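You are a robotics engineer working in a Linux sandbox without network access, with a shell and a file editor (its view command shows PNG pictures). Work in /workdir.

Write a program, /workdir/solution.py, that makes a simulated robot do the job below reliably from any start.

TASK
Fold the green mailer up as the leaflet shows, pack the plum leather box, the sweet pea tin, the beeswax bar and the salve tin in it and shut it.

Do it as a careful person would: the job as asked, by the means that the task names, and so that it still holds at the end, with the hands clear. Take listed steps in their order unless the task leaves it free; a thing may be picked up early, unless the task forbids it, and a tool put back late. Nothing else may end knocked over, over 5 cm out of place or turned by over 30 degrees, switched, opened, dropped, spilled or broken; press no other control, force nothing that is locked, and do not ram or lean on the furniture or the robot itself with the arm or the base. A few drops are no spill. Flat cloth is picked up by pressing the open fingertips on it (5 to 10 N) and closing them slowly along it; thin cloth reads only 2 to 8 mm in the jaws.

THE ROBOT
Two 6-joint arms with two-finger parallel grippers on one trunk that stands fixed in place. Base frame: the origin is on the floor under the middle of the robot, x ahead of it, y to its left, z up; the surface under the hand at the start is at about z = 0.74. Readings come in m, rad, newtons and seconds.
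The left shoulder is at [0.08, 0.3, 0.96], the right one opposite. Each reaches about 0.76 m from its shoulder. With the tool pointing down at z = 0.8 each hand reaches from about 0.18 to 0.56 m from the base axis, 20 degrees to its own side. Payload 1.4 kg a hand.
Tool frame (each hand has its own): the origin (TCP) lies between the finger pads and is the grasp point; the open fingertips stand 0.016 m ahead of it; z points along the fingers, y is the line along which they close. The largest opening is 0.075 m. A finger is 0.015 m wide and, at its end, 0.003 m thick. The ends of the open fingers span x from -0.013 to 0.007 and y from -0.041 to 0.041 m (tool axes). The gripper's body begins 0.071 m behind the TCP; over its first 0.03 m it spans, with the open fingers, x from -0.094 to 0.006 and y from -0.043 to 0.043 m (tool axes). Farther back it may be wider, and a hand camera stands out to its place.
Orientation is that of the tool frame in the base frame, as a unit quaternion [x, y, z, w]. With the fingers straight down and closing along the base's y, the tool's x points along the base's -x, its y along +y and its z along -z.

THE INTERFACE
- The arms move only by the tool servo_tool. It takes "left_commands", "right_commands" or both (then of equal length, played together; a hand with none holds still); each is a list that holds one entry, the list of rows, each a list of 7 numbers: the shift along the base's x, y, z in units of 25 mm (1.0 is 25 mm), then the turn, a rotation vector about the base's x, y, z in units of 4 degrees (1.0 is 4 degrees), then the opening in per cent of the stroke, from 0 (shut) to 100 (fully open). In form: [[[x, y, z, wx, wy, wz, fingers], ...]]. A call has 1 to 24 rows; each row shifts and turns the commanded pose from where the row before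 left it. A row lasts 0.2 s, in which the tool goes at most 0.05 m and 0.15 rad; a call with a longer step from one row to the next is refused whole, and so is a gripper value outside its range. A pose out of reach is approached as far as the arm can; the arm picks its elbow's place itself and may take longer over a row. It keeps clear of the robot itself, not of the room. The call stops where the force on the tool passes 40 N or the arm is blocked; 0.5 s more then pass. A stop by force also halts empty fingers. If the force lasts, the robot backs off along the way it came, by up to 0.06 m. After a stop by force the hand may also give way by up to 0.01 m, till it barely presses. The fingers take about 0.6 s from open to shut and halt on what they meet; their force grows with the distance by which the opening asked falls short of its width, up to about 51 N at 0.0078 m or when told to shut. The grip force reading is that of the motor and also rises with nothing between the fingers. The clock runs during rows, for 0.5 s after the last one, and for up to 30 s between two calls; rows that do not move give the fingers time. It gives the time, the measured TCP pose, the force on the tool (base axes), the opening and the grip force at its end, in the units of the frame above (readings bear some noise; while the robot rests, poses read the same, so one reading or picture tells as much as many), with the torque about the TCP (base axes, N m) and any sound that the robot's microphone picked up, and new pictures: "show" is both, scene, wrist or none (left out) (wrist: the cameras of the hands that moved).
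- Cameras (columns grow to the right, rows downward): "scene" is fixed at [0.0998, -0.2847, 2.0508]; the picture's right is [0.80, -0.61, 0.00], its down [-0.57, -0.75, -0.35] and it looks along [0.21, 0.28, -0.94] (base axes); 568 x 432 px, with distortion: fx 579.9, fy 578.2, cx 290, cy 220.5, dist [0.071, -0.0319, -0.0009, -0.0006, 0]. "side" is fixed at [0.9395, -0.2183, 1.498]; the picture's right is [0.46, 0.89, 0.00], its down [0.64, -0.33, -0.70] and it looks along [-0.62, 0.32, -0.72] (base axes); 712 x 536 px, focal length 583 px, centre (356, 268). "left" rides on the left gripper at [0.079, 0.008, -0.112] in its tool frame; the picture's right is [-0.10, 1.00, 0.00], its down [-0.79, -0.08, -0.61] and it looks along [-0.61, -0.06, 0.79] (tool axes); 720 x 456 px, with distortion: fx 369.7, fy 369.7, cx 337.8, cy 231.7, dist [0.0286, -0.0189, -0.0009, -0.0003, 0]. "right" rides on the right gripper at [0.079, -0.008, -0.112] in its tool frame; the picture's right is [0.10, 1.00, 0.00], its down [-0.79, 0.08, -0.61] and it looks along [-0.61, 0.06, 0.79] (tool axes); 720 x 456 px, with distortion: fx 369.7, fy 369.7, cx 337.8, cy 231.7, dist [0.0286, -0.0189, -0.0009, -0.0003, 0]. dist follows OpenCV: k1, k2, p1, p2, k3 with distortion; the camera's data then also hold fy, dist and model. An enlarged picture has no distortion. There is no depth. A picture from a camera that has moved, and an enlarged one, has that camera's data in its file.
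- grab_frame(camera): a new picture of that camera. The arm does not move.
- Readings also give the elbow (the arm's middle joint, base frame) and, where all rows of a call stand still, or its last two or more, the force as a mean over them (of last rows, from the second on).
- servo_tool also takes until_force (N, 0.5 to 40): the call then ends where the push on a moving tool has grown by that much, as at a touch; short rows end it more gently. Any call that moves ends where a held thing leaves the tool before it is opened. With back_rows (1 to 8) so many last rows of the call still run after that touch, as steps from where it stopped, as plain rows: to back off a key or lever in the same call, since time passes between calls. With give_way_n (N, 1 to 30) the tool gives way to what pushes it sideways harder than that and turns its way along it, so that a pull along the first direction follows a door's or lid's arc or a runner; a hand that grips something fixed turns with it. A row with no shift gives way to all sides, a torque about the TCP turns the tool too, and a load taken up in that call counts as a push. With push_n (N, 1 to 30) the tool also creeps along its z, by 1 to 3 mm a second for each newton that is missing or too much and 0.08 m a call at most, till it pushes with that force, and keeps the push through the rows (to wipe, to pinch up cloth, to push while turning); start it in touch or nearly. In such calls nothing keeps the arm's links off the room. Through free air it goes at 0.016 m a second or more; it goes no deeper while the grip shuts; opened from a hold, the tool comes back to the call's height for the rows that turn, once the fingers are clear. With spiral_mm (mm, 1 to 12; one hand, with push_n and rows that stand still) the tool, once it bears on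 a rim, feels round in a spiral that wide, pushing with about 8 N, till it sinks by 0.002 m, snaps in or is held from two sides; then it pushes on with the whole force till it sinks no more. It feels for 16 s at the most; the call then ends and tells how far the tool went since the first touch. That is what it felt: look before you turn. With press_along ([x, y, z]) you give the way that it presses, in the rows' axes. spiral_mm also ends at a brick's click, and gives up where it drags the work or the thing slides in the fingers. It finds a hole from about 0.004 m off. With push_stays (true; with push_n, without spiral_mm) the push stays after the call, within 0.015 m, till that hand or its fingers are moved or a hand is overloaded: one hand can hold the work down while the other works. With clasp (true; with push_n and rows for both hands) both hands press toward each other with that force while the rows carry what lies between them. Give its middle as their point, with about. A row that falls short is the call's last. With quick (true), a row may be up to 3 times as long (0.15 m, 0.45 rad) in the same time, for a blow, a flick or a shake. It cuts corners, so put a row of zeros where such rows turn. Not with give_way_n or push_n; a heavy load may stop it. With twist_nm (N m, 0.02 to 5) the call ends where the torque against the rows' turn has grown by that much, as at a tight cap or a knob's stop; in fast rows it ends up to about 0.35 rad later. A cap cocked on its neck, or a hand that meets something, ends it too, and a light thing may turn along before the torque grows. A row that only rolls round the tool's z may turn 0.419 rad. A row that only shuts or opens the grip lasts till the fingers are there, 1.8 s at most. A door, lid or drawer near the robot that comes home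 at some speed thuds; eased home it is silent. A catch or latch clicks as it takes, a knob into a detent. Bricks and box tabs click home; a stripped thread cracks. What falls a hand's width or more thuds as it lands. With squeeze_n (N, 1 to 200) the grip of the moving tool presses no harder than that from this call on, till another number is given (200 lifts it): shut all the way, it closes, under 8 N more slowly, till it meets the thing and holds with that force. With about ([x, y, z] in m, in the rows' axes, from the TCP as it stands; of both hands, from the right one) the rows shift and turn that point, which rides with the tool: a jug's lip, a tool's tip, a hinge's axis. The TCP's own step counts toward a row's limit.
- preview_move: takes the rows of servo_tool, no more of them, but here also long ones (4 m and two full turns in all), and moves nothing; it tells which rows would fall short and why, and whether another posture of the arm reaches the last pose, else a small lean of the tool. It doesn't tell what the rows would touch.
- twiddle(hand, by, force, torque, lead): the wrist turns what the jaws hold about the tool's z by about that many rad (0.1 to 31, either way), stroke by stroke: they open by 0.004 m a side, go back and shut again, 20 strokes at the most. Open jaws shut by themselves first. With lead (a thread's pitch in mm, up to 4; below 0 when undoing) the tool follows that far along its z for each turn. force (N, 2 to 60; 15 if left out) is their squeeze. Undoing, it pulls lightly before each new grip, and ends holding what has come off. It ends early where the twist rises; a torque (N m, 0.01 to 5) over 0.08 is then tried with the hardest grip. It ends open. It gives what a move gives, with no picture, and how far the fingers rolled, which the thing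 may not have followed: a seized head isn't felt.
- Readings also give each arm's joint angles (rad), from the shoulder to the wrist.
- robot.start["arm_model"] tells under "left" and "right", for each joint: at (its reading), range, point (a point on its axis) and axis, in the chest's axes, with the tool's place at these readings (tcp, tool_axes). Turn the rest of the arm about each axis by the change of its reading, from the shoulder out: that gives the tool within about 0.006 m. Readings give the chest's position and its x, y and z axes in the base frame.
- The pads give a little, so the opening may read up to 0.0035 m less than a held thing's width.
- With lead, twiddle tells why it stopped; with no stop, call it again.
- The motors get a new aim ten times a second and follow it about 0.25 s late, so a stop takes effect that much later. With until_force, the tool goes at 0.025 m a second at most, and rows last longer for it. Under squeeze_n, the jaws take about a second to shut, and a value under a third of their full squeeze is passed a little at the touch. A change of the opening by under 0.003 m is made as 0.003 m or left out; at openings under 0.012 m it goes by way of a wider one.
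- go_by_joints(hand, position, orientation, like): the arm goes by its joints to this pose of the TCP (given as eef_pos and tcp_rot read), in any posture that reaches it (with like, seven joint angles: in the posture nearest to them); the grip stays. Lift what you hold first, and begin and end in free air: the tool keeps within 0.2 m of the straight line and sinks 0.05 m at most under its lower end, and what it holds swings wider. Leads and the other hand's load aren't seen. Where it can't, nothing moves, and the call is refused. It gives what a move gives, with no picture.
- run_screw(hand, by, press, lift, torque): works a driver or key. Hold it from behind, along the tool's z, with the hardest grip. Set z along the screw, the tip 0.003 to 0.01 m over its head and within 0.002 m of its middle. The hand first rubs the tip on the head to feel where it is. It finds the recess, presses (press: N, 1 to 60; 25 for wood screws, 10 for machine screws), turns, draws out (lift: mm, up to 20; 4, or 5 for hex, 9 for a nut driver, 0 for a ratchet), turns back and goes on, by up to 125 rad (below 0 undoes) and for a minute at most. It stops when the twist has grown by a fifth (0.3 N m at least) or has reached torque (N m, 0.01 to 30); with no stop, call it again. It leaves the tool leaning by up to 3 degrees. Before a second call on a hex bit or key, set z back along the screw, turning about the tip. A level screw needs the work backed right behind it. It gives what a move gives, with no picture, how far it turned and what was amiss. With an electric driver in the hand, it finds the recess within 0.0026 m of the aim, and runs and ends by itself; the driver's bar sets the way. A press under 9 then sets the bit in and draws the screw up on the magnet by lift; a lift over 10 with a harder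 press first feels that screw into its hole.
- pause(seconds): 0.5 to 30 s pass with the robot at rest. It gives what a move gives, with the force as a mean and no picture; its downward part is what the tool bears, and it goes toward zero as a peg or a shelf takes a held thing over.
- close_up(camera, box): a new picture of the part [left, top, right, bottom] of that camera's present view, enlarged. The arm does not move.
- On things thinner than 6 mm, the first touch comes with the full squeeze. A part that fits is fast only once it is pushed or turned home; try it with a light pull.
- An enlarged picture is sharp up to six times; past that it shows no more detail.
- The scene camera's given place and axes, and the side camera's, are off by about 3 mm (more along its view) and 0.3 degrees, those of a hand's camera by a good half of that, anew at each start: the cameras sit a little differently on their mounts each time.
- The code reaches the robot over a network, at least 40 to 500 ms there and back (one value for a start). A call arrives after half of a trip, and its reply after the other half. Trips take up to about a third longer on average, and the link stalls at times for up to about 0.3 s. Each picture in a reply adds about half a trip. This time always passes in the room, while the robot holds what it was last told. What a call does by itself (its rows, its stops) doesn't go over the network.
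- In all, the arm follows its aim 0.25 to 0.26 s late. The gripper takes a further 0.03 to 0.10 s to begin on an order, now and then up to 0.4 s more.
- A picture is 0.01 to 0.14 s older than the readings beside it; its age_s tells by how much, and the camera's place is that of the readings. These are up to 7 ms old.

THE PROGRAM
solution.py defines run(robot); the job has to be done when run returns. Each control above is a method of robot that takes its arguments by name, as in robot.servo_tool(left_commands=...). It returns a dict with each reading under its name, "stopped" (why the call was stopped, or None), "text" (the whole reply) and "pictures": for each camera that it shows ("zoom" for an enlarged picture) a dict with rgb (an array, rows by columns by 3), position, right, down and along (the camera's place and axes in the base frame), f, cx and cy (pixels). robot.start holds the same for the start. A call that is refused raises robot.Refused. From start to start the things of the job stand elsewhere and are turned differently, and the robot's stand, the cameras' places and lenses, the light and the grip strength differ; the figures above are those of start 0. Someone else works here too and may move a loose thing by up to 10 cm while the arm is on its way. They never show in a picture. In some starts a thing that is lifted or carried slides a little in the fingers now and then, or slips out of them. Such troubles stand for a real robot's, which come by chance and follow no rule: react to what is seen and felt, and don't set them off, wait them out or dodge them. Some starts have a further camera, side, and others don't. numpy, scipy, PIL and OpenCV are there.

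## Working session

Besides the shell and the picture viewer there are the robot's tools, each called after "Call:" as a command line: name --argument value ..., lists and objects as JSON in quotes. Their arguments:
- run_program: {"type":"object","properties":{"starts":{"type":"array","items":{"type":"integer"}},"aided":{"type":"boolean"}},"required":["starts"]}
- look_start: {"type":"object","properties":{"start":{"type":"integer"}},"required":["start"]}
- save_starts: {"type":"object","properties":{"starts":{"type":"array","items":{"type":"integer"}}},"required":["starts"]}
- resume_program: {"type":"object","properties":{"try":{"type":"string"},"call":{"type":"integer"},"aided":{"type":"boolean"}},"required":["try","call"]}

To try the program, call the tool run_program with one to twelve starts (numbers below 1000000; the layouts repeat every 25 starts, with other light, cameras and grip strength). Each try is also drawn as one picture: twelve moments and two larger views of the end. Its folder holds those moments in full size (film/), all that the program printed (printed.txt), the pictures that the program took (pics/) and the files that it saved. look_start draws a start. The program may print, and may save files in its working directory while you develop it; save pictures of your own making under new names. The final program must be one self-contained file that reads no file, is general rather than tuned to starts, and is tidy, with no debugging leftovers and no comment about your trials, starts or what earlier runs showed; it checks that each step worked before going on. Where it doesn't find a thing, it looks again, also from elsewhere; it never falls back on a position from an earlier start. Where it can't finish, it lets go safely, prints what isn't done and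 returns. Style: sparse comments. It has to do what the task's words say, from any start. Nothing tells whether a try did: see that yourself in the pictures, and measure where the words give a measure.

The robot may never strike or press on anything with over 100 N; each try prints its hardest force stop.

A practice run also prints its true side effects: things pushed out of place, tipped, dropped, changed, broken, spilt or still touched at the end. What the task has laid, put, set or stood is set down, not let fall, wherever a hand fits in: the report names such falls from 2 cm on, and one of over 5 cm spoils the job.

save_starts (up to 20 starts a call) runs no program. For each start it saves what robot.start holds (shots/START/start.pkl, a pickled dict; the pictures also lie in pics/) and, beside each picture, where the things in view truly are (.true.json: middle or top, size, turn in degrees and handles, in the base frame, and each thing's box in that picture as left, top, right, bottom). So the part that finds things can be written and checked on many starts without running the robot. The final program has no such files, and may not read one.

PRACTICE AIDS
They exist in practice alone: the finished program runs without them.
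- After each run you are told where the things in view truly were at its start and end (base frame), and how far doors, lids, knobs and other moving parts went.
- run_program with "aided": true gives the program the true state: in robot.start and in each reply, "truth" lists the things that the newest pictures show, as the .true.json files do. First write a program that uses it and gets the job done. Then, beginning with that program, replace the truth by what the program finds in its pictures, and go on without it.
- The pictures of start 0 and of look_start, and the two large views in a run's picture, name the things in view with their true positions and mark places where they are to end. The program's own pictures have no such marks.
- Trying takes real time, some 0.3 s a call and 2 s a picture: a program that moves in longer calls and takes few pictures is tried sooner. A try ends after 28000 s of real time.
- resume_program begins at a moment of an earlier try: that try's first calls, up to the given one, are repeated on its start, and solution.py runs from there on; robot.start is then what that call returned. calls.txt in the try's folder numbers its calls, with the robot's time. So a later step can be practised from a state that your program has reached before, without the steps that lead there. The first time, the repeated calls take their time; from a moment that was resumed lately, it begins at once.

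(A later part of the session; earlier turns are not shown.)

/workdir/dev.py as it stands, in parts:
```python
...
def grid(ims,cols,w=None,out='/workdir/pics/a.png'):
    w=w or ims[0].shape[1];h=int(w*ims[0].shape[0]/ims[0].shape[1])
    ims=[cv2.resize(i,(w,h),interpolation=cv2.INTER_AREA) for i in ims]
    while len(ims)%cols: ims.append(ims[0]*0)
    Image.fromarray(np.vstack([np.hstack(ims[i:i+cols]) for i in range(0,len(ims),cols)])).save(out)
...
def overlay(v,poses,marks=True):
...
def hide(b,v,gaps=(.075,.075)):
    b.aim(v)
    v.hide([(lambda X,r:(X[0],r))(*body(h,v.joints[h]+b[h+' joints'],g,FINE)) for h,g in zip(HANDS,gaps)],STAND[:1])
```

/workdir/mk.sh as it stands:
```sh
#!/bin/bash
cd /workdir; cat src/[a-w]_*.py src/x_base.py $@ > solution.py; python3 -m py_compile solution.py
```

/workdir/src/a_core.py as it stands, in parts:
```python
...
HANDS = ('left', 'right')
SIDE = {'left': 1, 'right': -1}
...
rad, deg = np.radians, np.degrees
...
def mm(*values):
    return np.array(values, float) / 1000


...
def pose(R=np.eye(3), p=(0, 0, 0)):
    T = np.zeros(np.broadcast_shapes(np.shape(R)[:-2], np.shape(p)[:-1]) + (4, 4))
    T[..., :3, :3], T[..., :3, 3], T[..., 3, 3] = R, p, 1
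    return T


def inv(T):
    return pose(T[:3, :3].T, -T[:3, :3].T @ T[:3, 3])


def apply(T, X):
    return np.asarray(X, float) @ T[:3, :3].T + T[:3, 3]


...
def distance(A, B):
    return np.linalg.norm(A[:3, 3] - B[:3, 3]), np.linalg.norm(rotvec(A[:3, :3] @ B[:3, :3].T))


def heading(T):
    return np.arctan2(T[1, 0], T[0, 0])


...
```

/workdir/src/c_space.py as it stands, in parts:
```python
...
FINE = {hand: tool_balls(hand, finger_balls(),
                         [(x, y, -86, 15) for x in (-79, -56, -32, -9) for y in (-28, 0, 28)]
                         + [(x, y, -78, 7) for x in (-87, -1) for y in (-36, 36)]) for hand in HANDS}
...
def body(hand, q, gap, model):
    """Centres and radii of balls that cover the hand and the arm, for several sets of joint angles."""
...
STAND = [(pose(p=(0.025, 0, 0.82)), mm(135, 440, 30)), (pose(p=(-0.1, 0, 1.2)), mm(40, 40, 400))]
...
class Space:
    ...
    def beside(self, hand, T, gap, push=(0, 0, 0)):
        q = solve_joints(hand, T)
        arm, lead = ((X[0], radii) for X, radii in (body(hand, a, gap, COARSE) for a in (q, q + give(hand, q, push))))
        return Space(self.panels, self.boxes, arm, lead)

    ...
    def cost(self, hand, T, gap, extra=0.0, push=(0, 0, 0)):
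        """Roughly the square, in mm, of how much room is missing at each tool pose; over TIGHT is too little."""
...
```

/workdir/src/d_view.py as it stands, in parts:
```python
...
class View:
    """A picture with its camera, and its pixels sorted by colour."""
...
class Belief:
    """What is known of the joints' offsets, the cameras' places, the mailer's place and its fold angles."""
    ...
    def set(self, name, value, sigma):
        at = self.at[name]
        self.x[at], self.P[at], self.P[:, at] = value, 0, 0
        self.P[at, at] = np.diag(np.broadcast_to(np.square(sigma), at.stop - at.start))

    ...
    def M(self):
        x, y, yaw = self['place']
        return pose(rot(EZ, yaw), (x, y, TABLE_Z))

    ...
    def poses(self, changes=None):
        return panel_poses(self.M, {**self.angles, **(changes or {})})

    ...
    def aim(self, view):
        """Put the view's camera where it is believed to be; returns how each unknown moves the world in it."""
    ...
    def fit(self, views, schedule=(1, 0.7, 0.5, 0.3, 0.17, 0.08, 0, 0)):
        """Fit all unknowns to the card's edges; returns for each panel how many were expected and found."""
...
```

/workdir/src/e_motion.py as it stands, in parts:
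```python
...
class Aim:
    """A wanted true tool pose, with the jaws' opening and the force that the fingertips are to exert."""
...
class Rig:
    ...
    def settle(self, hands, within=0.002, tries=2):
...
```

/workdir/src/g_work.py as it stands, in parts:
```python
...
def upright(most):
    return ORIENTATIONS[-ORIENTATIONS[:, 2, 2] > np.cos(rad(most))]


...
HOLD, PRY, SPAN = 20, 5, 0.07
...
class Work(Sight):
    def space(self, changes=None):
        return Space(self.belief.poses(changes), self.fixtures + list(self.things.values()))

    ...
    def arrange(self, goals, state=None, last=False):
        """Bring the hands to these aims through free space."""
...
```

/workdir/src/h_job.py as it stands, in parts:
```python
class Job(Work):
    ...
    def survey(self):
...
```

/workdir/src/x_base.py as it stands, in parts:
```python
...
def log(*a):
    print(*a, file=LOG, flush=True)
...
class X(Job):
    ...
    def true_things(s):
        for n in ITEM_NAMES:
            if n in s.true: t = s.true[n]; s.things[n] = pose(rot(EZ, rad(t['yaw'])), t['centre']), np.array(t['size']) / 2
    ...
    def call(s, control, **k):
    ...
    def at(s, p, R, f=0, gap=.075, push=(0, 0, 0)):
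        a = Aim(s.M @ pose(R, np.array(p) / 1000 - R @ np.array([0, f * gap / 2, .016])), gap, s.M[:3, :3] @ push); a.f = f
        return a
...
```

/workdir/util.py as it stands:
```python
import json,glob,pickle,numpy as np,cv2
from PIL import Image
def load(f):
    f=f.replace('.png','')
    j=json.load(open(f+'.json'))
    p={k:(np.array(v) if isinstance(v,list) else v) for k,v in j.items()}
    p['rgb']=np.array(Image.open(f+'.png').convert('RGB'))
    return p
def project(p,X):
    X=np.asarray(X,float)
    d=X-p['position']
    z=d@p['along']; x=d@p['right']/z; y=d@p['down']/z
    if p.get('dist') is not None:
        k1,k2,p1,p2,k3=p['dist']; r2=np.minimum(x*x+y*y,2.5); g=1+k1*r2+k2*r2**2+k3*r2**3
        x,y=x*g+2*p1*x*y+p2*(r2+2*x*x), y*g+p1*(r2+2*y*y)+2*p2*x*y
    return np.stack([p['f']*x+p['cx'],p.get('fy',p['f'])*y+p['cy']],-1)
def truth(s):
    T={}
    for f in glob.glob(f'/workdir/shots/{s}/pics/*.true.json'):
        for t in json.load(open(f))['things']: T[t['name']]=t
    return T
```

View /workdir/start0/pics/000_side.png

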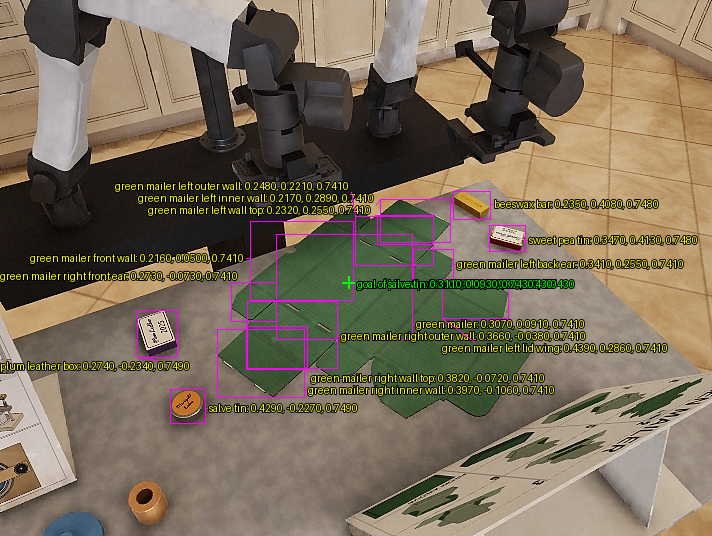

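```bash
cd /workdir; ls runs; ls runs/022_start2 runs/022_start2/film; cat runs/022_start2/log.txt; cat shots/0/pics/000_scene.true.json | head -c 6000
```

```text
003_start3
004_start2
005_start2
006_start2
007_start5
008_start2
009_start2
010_start2
011_start2
012_start2
013_start2
014_start2
015_start2
016_start2
017_start2
018_start2
019_start2
020_start2
020_start3
020_start5
020_start9
021_start16
021_start2
021_start3
022_start16
022_start2
022_start3
runs/022_start2:
calls.txt
ck_hoist.pkl
ck_pry.pkl
ck_survey.pkl
data.pkl
film
film.png
log.txt
pics
printed.txt
solution.py

runs/022_start2/film:
00_0s.png
01_5s.png
02_13s.png
03_18s.png
04_24s.png
05_30s.png
06_37s.png
07_42s.png
08_47s.png
09_53s.png
10_58s.png
11_58s.png
wall clock 18:39:43
1 5s l [35, 171, 80] e[-3, 0, -5] F[-5, 2, 1] g70 r [52, -170, 82] e[-2, -1, -2] F[-7, -5, 0] g70  
   LOOK [330, 296] 3 5s dM [0.8, -4.5] -0.2  
4 9s l [-72, 135, 113] e[-1, 2, -1] F[4, -2, 0] g70 r [-31, -172, 144] e[-1, -1, -1] F[4, 3, 1] g70  
   LOOK [535, 441] 6 9s dM [1.7, -4.5] -0.2  
7 13s l [10, 136, 62] e[-5, 2, -2] F[-5, 1, 1] g70 r [25, -169, 63] e[-4, -5, -1] F[1, 1, 2] g70  
   LOOK [610, 423] 9 13s dM [1.7, -4.0] -0.2  
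CHECKPOINT survey 9 t=13.0 18:40:18 cpu 3
10 18s l [100, 33, 34] e[0, 1, -4] F[-8, 5, 0] g70 r [86, -158, 34] e[-2, -4, -3] F[-6, -3, 0] g50  
   LOOK [139, 131] 11 18s dM [1.5, -3.8] 0.1  
12 20s l [95, 34, 11] e[-5, 1, -4] F[0, 0, 1] g70 r [84, -157, 7] e[-4, -3, -3] F[1, 1, 1] g50  
13 21s r [91, -154, 10] e[3, 0, 0] F[-2, -1, -2] g50  
14 22s r [88, -154, 10] e[0, 0, 0] F[7, 4, -1] g50  
15 24s l [96, 33, -2] e[-4, 1, -4] F[1, 1, 24] g70 r [85, -154, -1] e[-3, -1, -3] F[2, 0, 5] g50  
16 26s r [82, -135, 0] e[-6, 6, -2] F[-7, -7, 2] g50  
17 27s r [82, -128, 31] e[0, -2, -4] F[0, -7, -1] g51  
   MID 18 27s dM [1.5, -3.8] 0.1  Rbe:31(0)
      force right [-0.3  4.8 -1.2] ff [ 0.   4.6 -2.1]
19 30s r [82, -140, 68] e[0, -2, -2] F[-1, 1, -3] g50  
20 32s l [103, 32, 37] e[3, -1, -1] F[0, 0, -2] g70  
   LOOK [1101, 993] 24 32s dM [0.2, -3.3] -0.1  Rbe:10
CHECKPOINT pry 24 t=31.5 18:41:17 cpu 4
hoist 10 0.0 0.0
25 37s l [-33, 35, 35] e[-8, 3, -3] F[4, -2, -2] g70  
26 40s r [97, -135, 31] e[-3, 0, -2] F[-7, -6, 0] g75  
   LOOK [162, 113] 27 40s dM [-0.2, -3.4] -0.2  Rbe:10
28 42s l [-30, 33, 12] e[-5, 1, -3] F[0, -1, 2] g70 r [97, -137, 14] e[-3, -2, -3] F[1, 0, 1] g75  
29 43s r [96, -138, 13] e[-3, -3, -5] F[-7, -4, 1] g75  
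30 44s r [100, -135, 18] e[0, 0, 0] F[-1, -1, -3] g75  
31 46s l [-29, 35, 1] e[-4, 3, -2] F[-2, 1, 16] g70 r [96, -135, -1] e[-4, 0, -4] F[0, 0, 6] g75  
32 47s r [98, -135, -1] e[-2, 0, -4] F[-1, -2, 3] g60  
   MID 33 47s dM [-0.2, -3.4] -0.2  Rbe:12
      force left [ -0.3  -0.2 -12.8] ff [  0.   0. -12.]
      force right [-0.3  0.1  1. ] ff [ 0.  0. -1.]
34 51s r [92, -136, 21] e[-1, -1, -1] F[5, 3, -2] g60  
   MID 35 51s dM [-0.2, -3.4] -0.2  Rbe:12 back:36(-0)
      force left [ -0.4  -0.3 -13.1] ff [  0.   0. -12.]
      force right [-0.6  0.3  3. ] ff [0. 0. 1.]
36 53s r [95, -132, 29] e[2, 3, 6] F[2, 2, -2] g75  
37 54s r [73, -133, 52] e[1, 2, 1] F[4, 3, -2] g75  
39 56s l [-20, 29, 39] e[5, -2, 1] F[0, 0, -3] g70  
   LOOK [1017, 856] 43 56s dM [0.1, -2.3] 0.0  Rbe:12 back:9
CHECKPOINT hoist 43 t=56.0 18:42:33 cpu 5
Traceback (most recent call last):
  File "solution.py", line 1327, in run
    try: f(robot)
         ~^^^^^^^
  File "solution.py", line 1348, in run
    x.push([(h,h+' wing',mm(208,s*132,0)) for h,s in SIDE.items()],S,9,press=1)
    ~~~~~~^^^^^^^^^^^^^^^^^^^^^^^^^^^^^^^^^^^^^^^^^^^^^^^^^^^^^^^^^^^^^^^^^^^^^
  File "solution.py", line 1167, in push
    raise Failure(f'no hand can get behind the {spots[0][1]}')
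<run_path>.Failure: no hand can get behind the left wing

END 18:42:35 cpu 8
{"time_s": 0.0, "things": [{"name": "green mailer", "centre": [0.307, 0.091, 0.741], "size": [0.216, 0.133, 0.003], "yaw": -65.0, "tilt": 0, "foot_top_z": [0.74, 0.743], "box": [208, 200, 315, 278]}, {"name": "plum leather box", "centre": [0.274, -0.234, 0.749], "size": [0.07, 0.045, 0.018], "yaw": 180.0, "tilt": 0, "foot_top_z": [0.74, 0.758], "box": [319, 345, 357, 381]}, {"name": "green mailer inside", "top": [0.311, 0.093, 0.743], "size": [0.172, 0.106], "yaw": -65.0}, {"name": "sweet pea tin", "centre": [0.347, 0.413, 0.748], "size": [0.06, 0.042, 0.017], "yaw": -140.0, "tilt": 0, "foot_top_z": [0.74, 0.757], "box": [189, 123, 211, 149]}, {"name": "beeswax bar", "centre": [0.235, 0.408, 0.748], "size": [0.07, 0.03, 0.017], "yaw": -164.0, "tilt": 0, "foot_top_z": [0.74, 0.757], "box": [149, 147, 177, 176]}, {"name": "salve tin", "centre": [0.429, -0.227, 0.749], "size": [0.048, 0.048, 0.018], "yaw": 118.0, "tilt": 0, "foot_top_z": [0.74, 0.758], "box": [380, 307, 402, 329]}, {"name": "green mailer front wall", "centre": [0.216, 0.05, 0.741], "moves": "turns", "axis": [-0.42, 0.91, 0.0], "pivot": [0.247, 0.064, 0.741], "now": 0.0, "shut_open": [90.0, 0.0], "box": [203, 245, 263, 303]}, {"name": "green mailer right front ear", "centre": [0.273, -0.073, 0.741], "handles": [[0.287, -0.093, 0.741]], "moves": "turns", "axis": [-0.91, -0.42, 0.0], "pivot": [0.259, -0.046, 0.741], "now": -0.0, "shut_open": [90.0, 0.0], "box": [296, 292, 311, 316]}, {"name": "green mailer right outer wall", "centre": [0.366, -0.038, 0.741], "moves": "turns", "axis": [-0.91, -0.42, 0.0], "pivot": [0.352, -0.007, 0.741], "now": 0.0, "shut_open": [90.0, 0.0], "box": [295, 244, 343, 303]}, {"name": "green mailer left back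 ear", "centre": [0.341, 0.255, 0.741], "handles": [[0.328, 0.276, 0.741]], "moves": "turns", "axis": [0.91, 0.42, 0.0], "pivot": [0.356, 0.229, 0.741], "now": 0.0, "shut_open": [90.0, 0.0], "box": [218, 172, 252, 199]}, {"name": "green mailer right wall top", "centre": [0.382, -0.072, 0.741], "moves": "turns", "axis": [-0.91, -0.42, 0.0], "pivot": [0.38, -0.069, 0.741], "now": 0.0, "shut_open": [90.0, 0.0], "box": [317, 253, 344, 302]}, {"name": "green mailer left lid wing", "centre": [0.439, 0.286, 0.741], "handles": [[0.441, 0.315, 0.741]], "moves": "turns", "axis": [0.91, 0.42, 0.0], "pivot": [0.447, 0.262, 0.741], "now": 0.0, "shut_open": [90.0, 0.0], "box": [246, 137, 279, 178]}, {"name": "green mailer left wall top", "centre": [0.232, 0.255, 0.741], "moves": "turns", "axis": [0.91, 0.42, 0.0], "pivot": [0.234, 0.252, 0.741], "now": 0.0, "shut_open": [90.0, 0.0], "box": [183, 187, 212, 231]}, {"name": "green mailer left inner wall", "centre": [0.217, 0.289, 0.741], "handles": [[0.206, 0.312, 0.741]], "moves": "turns", "axis": [0.91, 0.42, 0.0], "pivot": [0.231, 0.258, 0.741], "now": 0.0, "shut_open": [90.0, 0.0], "box": [164, 176, 210, 230]}, {"name": "green mailer left outer wall", "centre": [0.248, 0.221, 0.741], "moves": "turns", "axis": [0.91, 0.42, 0.0], "pivot": [0.262, 0.19, 0.741], "now": 0.0, "shut_open": [90.0, 0.0], "box": [184, 187, 238, 245]}, {"name": "green mailer right inner wall", "centre": [0.397, -0.106, 0.741], "handles": [[0.408, -0.129, 0.741]], "moves": "turns", "axis": [-0.91, -0.42, 0.0], "pivot": [0.383, -0.075, 0.741], "now": 0.0, "shut_open": [90.0, 0.0], "box": [319, 255, 369, 315]}]}
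```

```bash
cd /workdir; cp exp.py old/exp_hoist.py; cat > exp.py <<'EOF'
@guard
def run(robot):
    x=X(robot); x.true_things()
    x.survey()
    rnd=np.random.default_rng(int(abs(x.trueM[0,3])*1e4))
    shots=[]
    for k in range(26):
        goals={}; space=x.space()
        for hand in HANDS[::1 if k%2 else -1]:
            s=SIDE[hand]
            for _ in range(400):
                R=upright(62 if k%3 else 30); R=R[rnd.integers(len(R))]
                target=apply(x.M,(rnd.uniform(-.09,.2),s*rnd.uniform(0.05,.17),0))
                look=R@np.array([-.61,-.06*s,.79])
                if look[2]>-.55: continue
                eye=target-look*rnd.uniform(.19,.3)
                T=pose(R,eye-R@mm(79,8*s,-112))
                if distance(T,x.arms[hand].T)[1]>1.5 or s*(T[1,3]-x.M[1,3]/2)<.07: continue
                if space.cost(hand,T[None],SPAN,.022)[0]<5:
                    goals[hand]=Aim(T,SPAN); space=space.beside(hand,T,SPAN); break
        try: x.arrange(goals,None,True)
        except Failure as e:
            log('skip',e); continue
        for hand in goals:
            if k%4==3:
                x.settle([hand],.001,1)
            r=x.call('grab_frame',camera=hand)
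            shots.append(dict(hand=hand,pic=r['pictures'][hand],q={h:a.q for h,a in x.arms.items()},gap={h:a.gap for h,a in x.arms.items()},way=x.arms[hand].way,n=x.n))
    pickle.dump(dict(shots=shots,M=x.trueM,x=x.belief.x,P=x.belief.P,things=x.things,model=robot.start['arm_model']),open('shots.pkl','wb'))
EOF
./mk.sh exp.py; python -c "import solution"
```

```text
(no output)
```

Call:
run_program --starts '[3,5,16,8]' --aided true

```text
start 3: the program ran to its end; ended at 115 s after 99 calls; force stops 0; side effects: none; picture: runs/023_start3/film.png
truly, at the start (base frame, m): green mailer middle [0.345, 0.069, 0.741], turned -101.0 degrees; plum leather box middle [0.273, -0.259, 0.749], turned 51.0 degrees; green mailer inside top [0.349, 0.068, 0.743], turned -101.0 degrees; sweet pea tin middle [0.563, 0.361, 0.748], turned 32.0 degrees; beeswax bar middle [0.267, 0.359, 0.748], turned 65.0 degrees; salve tin middle [0.377, -0.264, 0.749], turned -146.0 degrees; green mailer right front ear middle [0.223, -0.045, 0.741], turned to -0.0 degrees (shut 90.0, open 0.0); green mailer right outer wall middle [0.319, -0.071, 0.741], turned to 0.0 degrees (shut 90.0, open 0.0); green mailer left outer wall middle [0.372, 0.209, 0.741], turned to 0.0 degrees (shut 90.0, open 0.0); green mailer left front ear middle [0.273, 0.22, 0.741], turned to -0.0 degrees (shut 90.0, open 0.0); green mailer right wall top middle [0.312, -0.108, 0.741], turned to 0.0 degrees (shut 90.0, open 0.0); green mailer left wall top middle [0.379, 0.245, 0.741], turned to 0.0 degrees (shut 90.0, open 0.0); green mailer right inner wall middle [0.305, -0.144, 0.741], turned to 0.0 degrees (shut 90.0, open 0.0); green mailer left inner wall middle [0.386, 0.282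, 0.741], turned to 0.0 degrees (shut 90.0, open 0.0); green mailer front wall middle [0.247, 0.088, 0.741], turned to 0.0 degrees (shut 90.0, open 0.0); green mailer left back ear middle [0.468, 0.183, 0.741], turned to 0.0 degrees (shut 90.0, open 0.0)
truly, at the end (base frame, m): green mailer middle [0.345, 0.069, 0.741], turned -101.0 degrees; plum leather box middle [0.273, -0.259, 0.749], turned 51.0 degrees; green mailer inside top [0.349, 0.068, 0.743], turned -101.0 degrees; sweet pea tin middle [0.563, 0.361, 0.748], turned 32.0 degrees; beeswax bar middle [0.267, 0.359, 0.748], turned 65.0 degrees; salve tin middle [0.377, -0.264, 0.749], turned -146.0 degrees; green mailer left wall top middle [0.379, 0.245, 0.741], turned to 0.0 degrees (shut 90.0, open 0.0); green mailer left inner wall middle [0.386, 0.282, 0.741], turned to 0.0 degrees (shut 90.0, open 0.0); green mailer right wall top middle [0.312, -0.108, 0.741], turned to 0.0 degrees (shut 90.0, open 0.0); green mailer right outer wall middle [0.319, -0.071, 0.741], turned to 0.0 degrees (shut 90.0, open 0.0); green mailer left outer wall middle [0.372, 0.209, 0.741], turned to 0.0 degrees (shut 90.0, open 0.0); green mailer right inner wall middle [0.305, -0.144, 0.741], turned to 0.0 degrees (shut 90.0, open 0.0); green mailer right front ear middle [0.223, -0.045, 0.741], turned to -0.0 degrees (shut 90.0, open 0.0); green mailer left back ear middle [0.468, 0.183, 0.741], turned to 0.0 degrees (shut 90.0, open 0.0); green mailer left front ear middle [0.273, 0.22, 0.741], turned to -0.0 degrees (shut 90.0, open 0.0); green mailer right back ear middle [0.417, -0.082, 0.741], turned to 0.0 degrees (shut 90.0, open 0.0)
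truly, parts that move: green mailer right front ear turns from 90 (shut) to 0 (open) degrees: -0 at the start, -0 to -0 on the way, -0 at the end; green mailer right outer wall turns from 90 (shut) to 0 (open) degrees: 0 at the start, 0 to 0 on the way, 0 at the end; green mailer left outer wall turns from 90 (shut) to 0 (open) degrees: 0 at the start, 0 to 0 on the way, 0 at the end; green mailer left front ear turns from 90 (shut) to 0 (open) degrees: -0 at the start, -0 to -0 on the way, -0 at the end; green mailer right wall top turns from 90 (shut) to 0 (open) degrees: 0 at the start, 0 to 0 on the way, 0 at the end; green mailer left wall top turns from 90 (shut) to 0 (open) degrees: 0 at the start, 0 to 0 on the way, 0 at the end; green mailer right inner wall turns from 90 (shut) to 0 (open) degrees: 0 at the start, 0 to 0 on the way, 0 at the end; green mailer left inner wall turns from 90 (shut) to 0 (open) degrees: 0 at the start, 0 to 0 on the way, 0 at the end

start 5: the program ran to its end; ended at 107 s after 100 calls; force stops 0; side effects: none; picture: runs/023_start5/film.png
truly, at the start (base frame, m): green mailer middle [0.435, -0.029, 0.741], turned -87.0 degrees; plum leather box middle [0.317, -0.266, 0.749], turned 168.0 degrees; green mailer inside top [0.439, -0.029, 0.743], turned -87.0 degrees; sweet pea tin middle [0.622, 0.295, 0.748], turned -74.0 degrees; beeswax bar middle [0.33, 0.32, 0.748], turned 165.0 degrees; salve tin middle [0.59, -0.34, 0.749], turned -118.0 degrees; green mailer right front ear middle [0.343, -0.169, 0.741], turned to -0.0 degrees (shut 90.0, open 0.0); green mailer right wall top middle [0.444, -0.209, 0.741], turned to 0.0 degrees (shut 90.0, open 0.0); green mailer right outer wall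 middle [0.442, -0.172, 0.741], turned to 0.0 degrees (shut 90.0, open 0.0); green mailer right inner wall middle [0.446, -0.246, 0.741], turned to 0.0 degrees (shut 90.0, open 0.0); green mailer left front ear middle [0.329, 0.1, 0.741], turned to -0.0 degrees (shut 90.0, open 0.0); green mailer left outer wall middle [0.427, 0.113, 0.741], turned to 0.0 degrees (shut 90.0, open 0.0); green mailer left wall top middle [0.425, 0.15, 0.741], turned to 0.0 degrees (shut 90.0, open 0.0); green mailer front wall middle [0.335, -0.035, 0.741], turned to 0.0 degrees (shut 90.0, open 0.0); green mailer right back ear middle [0.541, -0.159, 0.741], turned to 0.0 degrees (shut 90.0, open 0.0); green mailer left inner wall middle [0.423, 0.187, 0.741], turned to 0.0 degrees (shut 90.0, open 0.0)
truly, at the end (base frame, m): green mailer middle [0.435, -0.029, 0.741], turned -87.0 degrees; plum leather box middle [0.317, -0.266, 0.749], turned 168.0 degrees; green mailer inside top [0.439, -0.029, 0.743], turned -87.0 degrees; sweet pea tin middle [0.622, 0.295, 0.748], turned -74.0 degrees; beeswax bar middle [0.33, 0.32, 0.748], turned 165.0 degrees; salve tin middle [0.59, -0.34, 0.749], turned -118.0 degrees; green mailer right front ear middle [0.343, -0.169, 0.741], turned to -0.0 degrees (shut 90.0, open 0.0); green mailer left front ear middle [0.329, 0.1, 0.741], turned to -0.0 degrees (shut 90.0, open 0.0); green mailer left wall top middle [0.425, 0.15, 0.741], turned to 0.0 degrees (shut 90.0, open 0.0); green mailer left inner wall middle [0.423, 0.187, 0.741], turned to 0.0 degrees (shut 90.0, open 0.0); green mailer left outer wall middle [0.427, 0.113, 0.741], turned to 0.0 degrees (shut 90.0, open 0.0); green mailer right outer wall middle [0.442, -0.172, 0.741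], turned to 0.0 degrees (shut 90.0, open 0.0); green mailer right wall top middle [0.444, -0.209, 0.741], turned to 0.0 degrees (shut 90.0, open 0.0); green mailer right inner wall middle [0.446, -0.246, 0.741], turned to 0.0 degrees (shut 90.0, open 0.0); green mailer front wall middle [0.335, -0.035, 0.741], turned to 0.0 degrees (shut 90.0, open 0.0); green mailer left back ear middle [0.527, 0.111, 0.741], turned to 0.0 degrees (shut 90.0, open 0.0)
truly, parts that move: green mailer right front ear turns from 90 (shut) to 0 (open) degrees: -0 at the start, -0 to -0 on the way, -0 at the end; green mailer right wall top turns from 90 (shut) to 0 (open) degrees: 0 at the start, 0 to 0 on the way, 0 at the end; green mailer right outer wall turns from 90 (shut) to 0 (open) degrees: 0 at the start, 0 to 0 on the way, 0 at the end; green mailer right inner wall turns from 90 (shut) to 0 (open) degrees: 0 at the start, 0 to 0 on the way, 0 at the end; green mailer left front ear turns from 90 (shut) to 0 (open) degrees: -0 at the start, -0 to -0 on the way, -0 at the end; green mailer left outer wall turns from 90 (shut) to 0 (open) degrees: 0 at the start, 0 to 0 on the way, 0 at the end; green mailer left wall top turns from 90 (shut) to 0 (open) degrees: 0 at the start, 0 to 0 on the way, 0 at the end; green mailer front wall turns from 90 (shut) to 0 (open) degrees: 0 at the start, 0 to 0 on the way, 0 at the end

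start 16: the program ran to its end; ended at 102 s after 99 calls; force stops 0; side effects: none; picture: runs/023_start16/film.png
truly, at the start (base frame, m): green mailer middle [0.422, 0.034, 0.741], turned -95.0 degrees; plum leather box middle [0.501, -0.251, 0.749], turned 174.0 degrees; green mailer inside top [0.426, 0.033, 0.743], turned -95.0 degrees; sweet pea tin middle [0.384, 0.361, 0.748], turned 96.0 degrees; beeswax bar middle [0.592, 0.256, 0.748], turned 4.0 degrees; salve tin middle [0.313, -0.167, 0.749], turned -135.0 degrees; green mailer right front ear middle [0.312, -0.092, 0.741], turned to -0.0 degrees (shut 90.0, open 0.0); green mailer right outer wall middle [0.41, -0.108, 0.741], turned to 0.0 degrees (shut 90.0, open 0.0); green mailer right wall top middle [0.407, -0.146, 0.741], turned to 0.0 degrees (shut 90.0, open 0.0); green mailer right inner wall middle [0.404, -0.182, 0.741], turned to 0.0 degrees (shut 90.0, open 0.0); green mailer front wall middle [0.322, 0.042, 0.741], turned to 0.0 degrees (shut 90.0, open 0.0); green mailer left front ear middle [0.335, 0.176, 0.741], turned to -0.0 degrees (shut 90.0, open 0.0); green mailer left outer wall middle [0.434, 0.176, 0.741], turned to 0.0 degrees (shut 90.0, open 0.0); green mailer right back ear middle [0.51, -0.109, 0.741], turned to 0.0 degrees (shut 90.0, open 0.0); green mailer left wall top middle [0.437, 0.213, 0.741], turned to 0.0 degrees (shut 90.0, open 0.0); green mailer left inner wall middle [0.44, 0.25, 0.741], turned to 0.0 degrees (shut 90.0, open 0.0)
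truly, at the end (base frame, m): green mailer middle [0.422, 0.034, 0.741], turned -95.0 degrees; plum leather box middle [0.501, -0.251, 0.749], turned 174.0 degrees; green mailer inside top [0.426, 0.033, 0.743], turned -95.0 degrees; sweet pea tin middle [0.384, 0.361, 0.748], turned 96.0 degrees; beeswax bar middle [0.592, 0.256, 0.748], turned 4.0 degrees; salve tin middle [0.313, -0.167, 0.749], turned -135.0 degrees; green mailer right front ear middle [0.312, -0.092, 0.741], turned to -0.0 degrees (shut 90.0, open 0.0); green mailer right outer wall middle [0.41, -0.108, 0.741], turned to 0.0 degrees (shut 90.0, open 0.0); green mailer right wall top middle [0.407, -0.146, 0.741], turned to 0.0 degrees (shut 90.0, open 0.0); green mailer left wall top middle [0.437, 0.213, 0.741], turned to 0.0 degrees (shut 90.0, open 0.0); green mailer left inner wall middle [0.44, 0.25, 0.741], turned to 0.0 degrees (shut 90.0, open 0.0); green mailer left outer wall middle [0.434, 0.176, 0.741], turned to 0.0 degrees (shut 90.0, open 0.0); green mailer right inner wall middle [0.404, -0.182, 0.741], turned to 0.0 degrees (shut 90.0, open 0.0); green mailer left front ear middle [0.335, 0.176, 0.741], turned to -0.0 degrees (shut 90.0, open 0.0); green mailer front wall middle [0.322, 0.042, 0.741], turned to 0.0 degrees (shut 90.0, open 0.0); green mailer left back ear middle [0.532, 0.16, 0.741], turned to 0.0 degrees (shut 90.0, open 0.0)
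truly, parts that move: green mailer right front ear turns from 90 (shut) to 0 (open) degrees: -0 at the start, -0 to -0 on the way, -0 at the end; green mailer right outer wall turns from 90 (shut) to 0 (open) degrees: 0 at the start, 0 to 0 on the way, 0 at the end; green mailer right wall top turns from 90 (shut) to 0 (open) degrees: 0 at the start, 0 to 0 on the way, 0 at the end; green mailer right inner wall turns from 90 (shut) to 0 (open) degrees: 0 at the start, 0 to 0 on the way, 0 at the end; green mailer front wall turns from 90 (shut) to 0 (open) degrees: 0 at the start, 0 to 0 on the way, 0 at the end; green mailer left front ear turns from 90 (shut) to 0 (open) degrees: -0 at the start, -0 to -0 on the way, -0 at the end; green mailer left outer wall turns from 90 (shut) to 0 (open) degrees: 0 at the start, 0 to 0 on the way, 0 at the end; green mailer right back ear turns from 90 (shut) to 0 (open) degrees: 0 at the start, 0 to 0 on the way, 0 at the end

start 8: the program ran to its end; ended at 89 s after 99 calls; force stops 0; side effects: none; picture: runs/023_start8/film.png
truly, at the start (base frame, m): green mailer middle [0.434, -0.129, 0.741], turned -101.0 degrees; plum leather box middle [0.402, -0.475, 0.749], turned 125.0 degrees; green mailer inside top [0.437, -0.13, 0.743], turned -101.0 degrees; sweet pea tin middle [0.533, 0.19, 0.748], turned 30.0 degrees; beeswax bar middle [0.443, 0.182, 0.748], turned 116.0 degrees; salve tin middle [0.609, -0.376, 0.749], turned 17.0 degrees; green mailer right front ear middle [0.311, -0.243, 0.741], turned to -0.0 degrees (shut 90.0, open 0.0); green mailer left front ear middle [0.361, 0.022, 0.741], turned to -0.0 degrees (shut 90.0, open 0.0); green mailer right outer wall middle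 [0.407, -0.269, 0.741], turned to 0.0 degrees (shut 90.0, open 0.0); green mailer right wall top middle [0.4, -0.306, 0.741], turned to 0.0 degrees (shut 90.0, open 0.0); green mailer front wall middle [0.335, -0.11, 0.741], turned to 0.0 degrees (shut 90.0, open 0.0); green mailer right inner wall middle [0.393, -0.342, 0.741], turned to 0.0 degrees (shut 90.0, open 0.0); green mailer left outer wall middle [0.46, 0.011, 0.741], turned to 0.0 degrees (shut 90.0, open 0.0); green mailer left wall top middle [0.467, 0.048, 0.741], turned to 0.0 degrees (shut 90.0, open 0.0); green mailer right back ear middle [0.506, -0.28, 0.741], turned to 0.0 degrees (shut 90.0, open 0.0); green mailer left inner wall middle [0.474, 0.084, 0.741], turned to 0.0 degrees (shut 90.0, open 0.0)
truly, at the end (base frame, m): green mailer middle [0.434, -0.129, 0.741], turned -101.0 degrees; plum leather box middle [0.402, -0.475, 0.749], turned 125.0 degrees; green mailer inside top [0.437, -0.13, 0.743], turned -101.0 degrees; sweet pea tin middle [0.533, 0.19, 0.748], turned 30.0 degrees; beeswax bar middle [0.443, 0.182, 0.748], turned 116.0 degrees; salve tin middle [0.609, -0.376, 0.749], turned 17.0 degrees; green mailer left outer wall middle [0.46, 0.011, 0.741], turned to 0.0 degrees (shut 90.0, open 0.0); green mailer left wall top middle [0.467, 0.048, 0.741], turned to 0.0 degrees (shut 90.0, open 0.0); green mailer left inner wall middle [0.474, 0.084, 0.741], turned to 0.0 degrees (shut 90.0, open 0.0); green mailer right front ear middle [0.311, -0.243, 0.741], turned to -0.0 degrees (shut 90.0, open 0.0); green mailer front wall middle [0.335, -0.11, 0.741], turned to 0.0 degrees (shut 90.0, open 0.0); green mailer left front ear middle [0.361, 0.022, 0.741], turned to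 -0.0 degrees (shut 90.0, open 0.0); green mailer left back ear middle [0.556, -0.015, 0.741], turned to 0.0 degrees (shut 90.0, open 0.0); green mailer right outer wall middle [0.407, -0.269, 0.741], turned to 0.0 degrees (shut 90.0, open 0.0); green mailer right wall top middle [0.4, -0.306, 0.741], turned to 0.0 degrees (shut 90.0, open 0.0); green mailer right inner wall middle [0.393, -0.342, 0.741], turned to 0.0 degrees (shut 90.0, open 0.0)
truly, parts that move: green mailer right front ear turns from 90 (shut) to 0 (open) degrees: -0 at the start, -0 to -0 on the way, -0 at the end; green mailer left front ear turns from 90 (shut) to 0 (open) degrees: -0 at the start, -0 to -0 on the way, -0 at the end; green mailer right outer wall turns from 90 (shut) to 0 (open) degrees: 0 at the start, 0 to 0 on the way, 0 at the end; green mailer right wall top turns from 90 (shut) to 0 (open) degrees: 0 at the start, 0 to 0 on the way, 0 at the end; green mailer front wall turns from 90 (shut) to 0 (open) degrees: 0 at the start, 0 to 0 on the way, 0 at the end; green mailer right inner wall turns from 90 (shut) to 0 (open) degrees: 0 at the start, 0 to 0 on the way, 0 at the end; green mailer left outer wall turns from 90 (shut) to 0 (open) degrees: 0 at the start, 0 to 0 on the way, 0 at the end; green mailer left wall top turns from 90 (shut) to 0 (open) degrees: 0 at the start, 0 to 0 on the way, 0 at the end
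```

```bash
cd /workdir; ls runs/023_start3 | head; grep -c . runs/023_start*/log.txt; grep -h "skip\|Trace\|END" runs/023_start*/log.txt; python - <<'EOF'
import pickle
d=pickle.load(open('runs/023_start3/shots.pkl','rb'))
print(len(d['shots'])); print(d['model']['left'])
EOF
```

```text
calls.txt
data.pkl
film
film.png
log.txt
pics
printed.txt
shots.pkl
solution.py
runs/023_start16/log.txt:46
runs/023_start3/log.txt:46
runs/023_start5/log.txt:47
runs/023_start8/log.txt:46
END 18:57:00 cpu 5
END 18:57:22 cpu 5
END 18:57:07 cpu 5
END 18:56:38 cpu 5
52
{'at': [0.27419, 0.2248, 0.0, 1.69349, 1.24128, 1.57865, 0.26808], 'range': [[-2.58309, 3.01942], [-1.53589, 2.05949], [0.0, 0.0], [0.03491, 3.05433], [-1.53589, 1.53589], [0.03491, 3.10669], [-2.05949, 2.05949]], 'point': [[0.06, 0.3, -0.0409], [0.0792, 0.2946, 0.0], [0.0792, 0.2946, 0.0], [0.1359, 0.2786, 0.2574], [0.3773, 0.2107, 0.2304], [0.4141, 0.2004, 0.1557], [0.3755, 0.2115, 0.1211]], 'axis': [[0.0, 0.0, -1.0], [0.2708, 0.9626, 0.0], [0.0, 0.0, 0.0], [0.2708, 0.9626, 0.0], [0.2708, 0.9626, 0.0], [0.9625, -0.2708, -0.0179], [0.0151, -0.0125, 0.9998]], 'slides': [False, False, False, False, False, False, False], 'tcp': [0.3295, 0.2134, -0.0092], 'tool_axes': [[-0.9999, 0.0062, 0.0152], [0.0064, 0.9999, 0.0124], [-0.0151, 0.0125, -0.9998]]}
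```

```bash
cd /workdir; cat > cal3.py <<'EOF'
from dev import *
import copy
out={}
for st in (3,5,16,8):
    d=pickle.load(open(f'runs/023_start{st}/shots.pkl','rb'))
    rows=[];ims=[]
    b0=Belief(); b0.x,b0.P=d['x'].copy(),d['P'].copy()
    print(st,[deg(b0[h+' joints']).round(1) for h in HANDS],(apply(inv(b0.M),d['M'][:3,3])*1000).round(1))
    for sh in d['shots']:
        h=sh['hand']; best=None
        for sig in ((3,.8),(8,2.5)):
            b=Belief(); b.x=d['x'].copy(); b.P=np.eye(len(b.x))*1e-14
            b.set('place',(*d['M'][:2,3],heading(d['M'])),1e-7)
            b.first[b.at[h+' play']]=[sig[0]/1000]*3+[rad(sig[1])]*3
            v=View(h,sh['pic'],sh['q']); b.aim(v); T0=v.T.copy()
            v.hide([(lambda X,r:(X[0],r))(*body(g,sh['q'][g]+b[g+' joints'],sh['gap'][g],FINE)) for g in HANDS],STAND[:1]+list(d['things'].values()))
            t=sum(b.fit([v],(1,1,.7,.7,.5,.5,.3,.3,.17,.17,.08,.08,0,0,0)).values())
            if best is None or t[1]>best[0][1]: best=(t,v.T.copy(),b.P[b.at[h+' play'],b.at[h+' play']].copy(),b[h+' play'].copy(),overlay(v,b.poses()))
        t,T,P,play,im=best
        rows.append(dict(hand=h,q=sh['q'][h],way=sh['way'],given=v.given,T=T,P=P,t=t,n=sh['n']))
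        if st==3 and len(ims)<12: ims.append(im)
    print('  ',[f"{int(r['t'][1])}/{int(r['t'][0])}" for r in rows])
    if ims: grid(ims,3,480)
    out[st]=dict(rows=rows,M=d['M'],x=d['x'])
pickle.dump(out,open('cal3.pkl','wb'))
EOF
python cal3.py
```

```text
3 [array([ 1.3, -1.6,  1.9, -4.9, -1.6, -1.3]), array([-0.5,  1.4, -0.8,  0.9,  1.5, -7.3])] [-6.7  6.8  0. ]
   ['172/225', '210/241', '246/317', '211/238', '192/236', '195/232', '95/133', '219/234', '253/262', '262/294', '185/247', '171/176', '229/308', '150/206', '132/174', '174/208', '212/239', '125/132', '143/187', '166/212', '128/179', '255/276', '100/148', '115/134', '129/186', '180/212', '231/277', '83/98', '179/205', '161/165', '206/234', '289/325', '191/219', '134/161', '165/225', '154/183', '108/116', '182/247', '159/189', '220/257', '106/113', '143/162', '156/206', '204/256', '221/279', '218/303', '161/192', '99/132', '242/293', '203/248', '130/154', '253/304']
5 [array([ 0.4, -0.4,  1.4, -0.8, -1. ,  1.5]), array([ 0.6, -0.1,  0.4,  1.8,  2.5, -0.8])] [7.7 4.1 0. ]
   ['179/252', '122/166', '159/199', '180/267', '198/270', '203/240', '141/157', '176/212', '132/174', '164/212', '129/163', '278/359', '191/296', '219/257', '202/266', '131/205', '99/130', '217/284', '196/218', '101/134', '133/182', '131/139', '103/131', '85/92', '137/172', '188/220', '105/134', '207/247', '194/292', '242/285', '289/306', '178/234', '131/171', '99/120', '127/147', '187/259', '176/215', '92/126', '173/193', '189/240', '118/164', '255/309', '228/275', '151/164', '195/215', '149/205', '211/236', '170/260', '102/115', '232/251', '150/169', '216/284']
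16 [array([ 0.2, -0.1,  0.8, -0.4,  1.1, -1.5]), array([ 0.2, -0.1,  1.2, -1.2, -1.2,  0.9])] [ 1.7 -3.   0. ]
   ['127/161', '273/340', '160/178', '169/240', '164/185', '80/90', '181/228', '120/155', '179/224', '124/146', '162/198', '128/172', '184/227', '251/281', '131/173', '139/174', '205/246', '93/120', '115/122', '210/268', '268/344', '168/190', '129/153', '289/318', '222/239', '149/180', '198/240', '140/188', '184/206', '233/271', '172/197', '178/230', '187/261', '256/310', '127/154', '161/204', '196/280', '154/190', '177/203', '174/257', '183/234', '266/299', '222/291', '107/152', '104/149', '99/124', '150/180', '237/284', '150/171', '192/225', '237/251', '85/152']
8 [array([-0.3,  0.5,  1. ,  1.2,  1.1, -2.8]), array([ 0.5, -0.6,  1.8, -1.6, -2.1,  0.7])] [ 5.6 -6.4  0. ]
   ['118/160', '209/248', '154/189', '156/219', '194/242', '110/149', '217/277', '136/173', '140/164', '171/231', '102/152', '172/202', '206/256', '106/134', '64/80', '169/214', '252/320', '191/229', '154/192', '248/303', '153/197', '98/127', '85/95', '172/179', '152/251', '234/261', '91/120', '171/191', '116/169', '81/114', '214/248', '100/136', '165/212', '136/180', '133/164', '112/139', '148/187', '210/298', '162/184', '143/158', '198/270', '202/235', '150/179', '244/306', '174/228', '207/236', '254/279', '153/196', '154/190', '175/221', '180/196', '109/132']
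```

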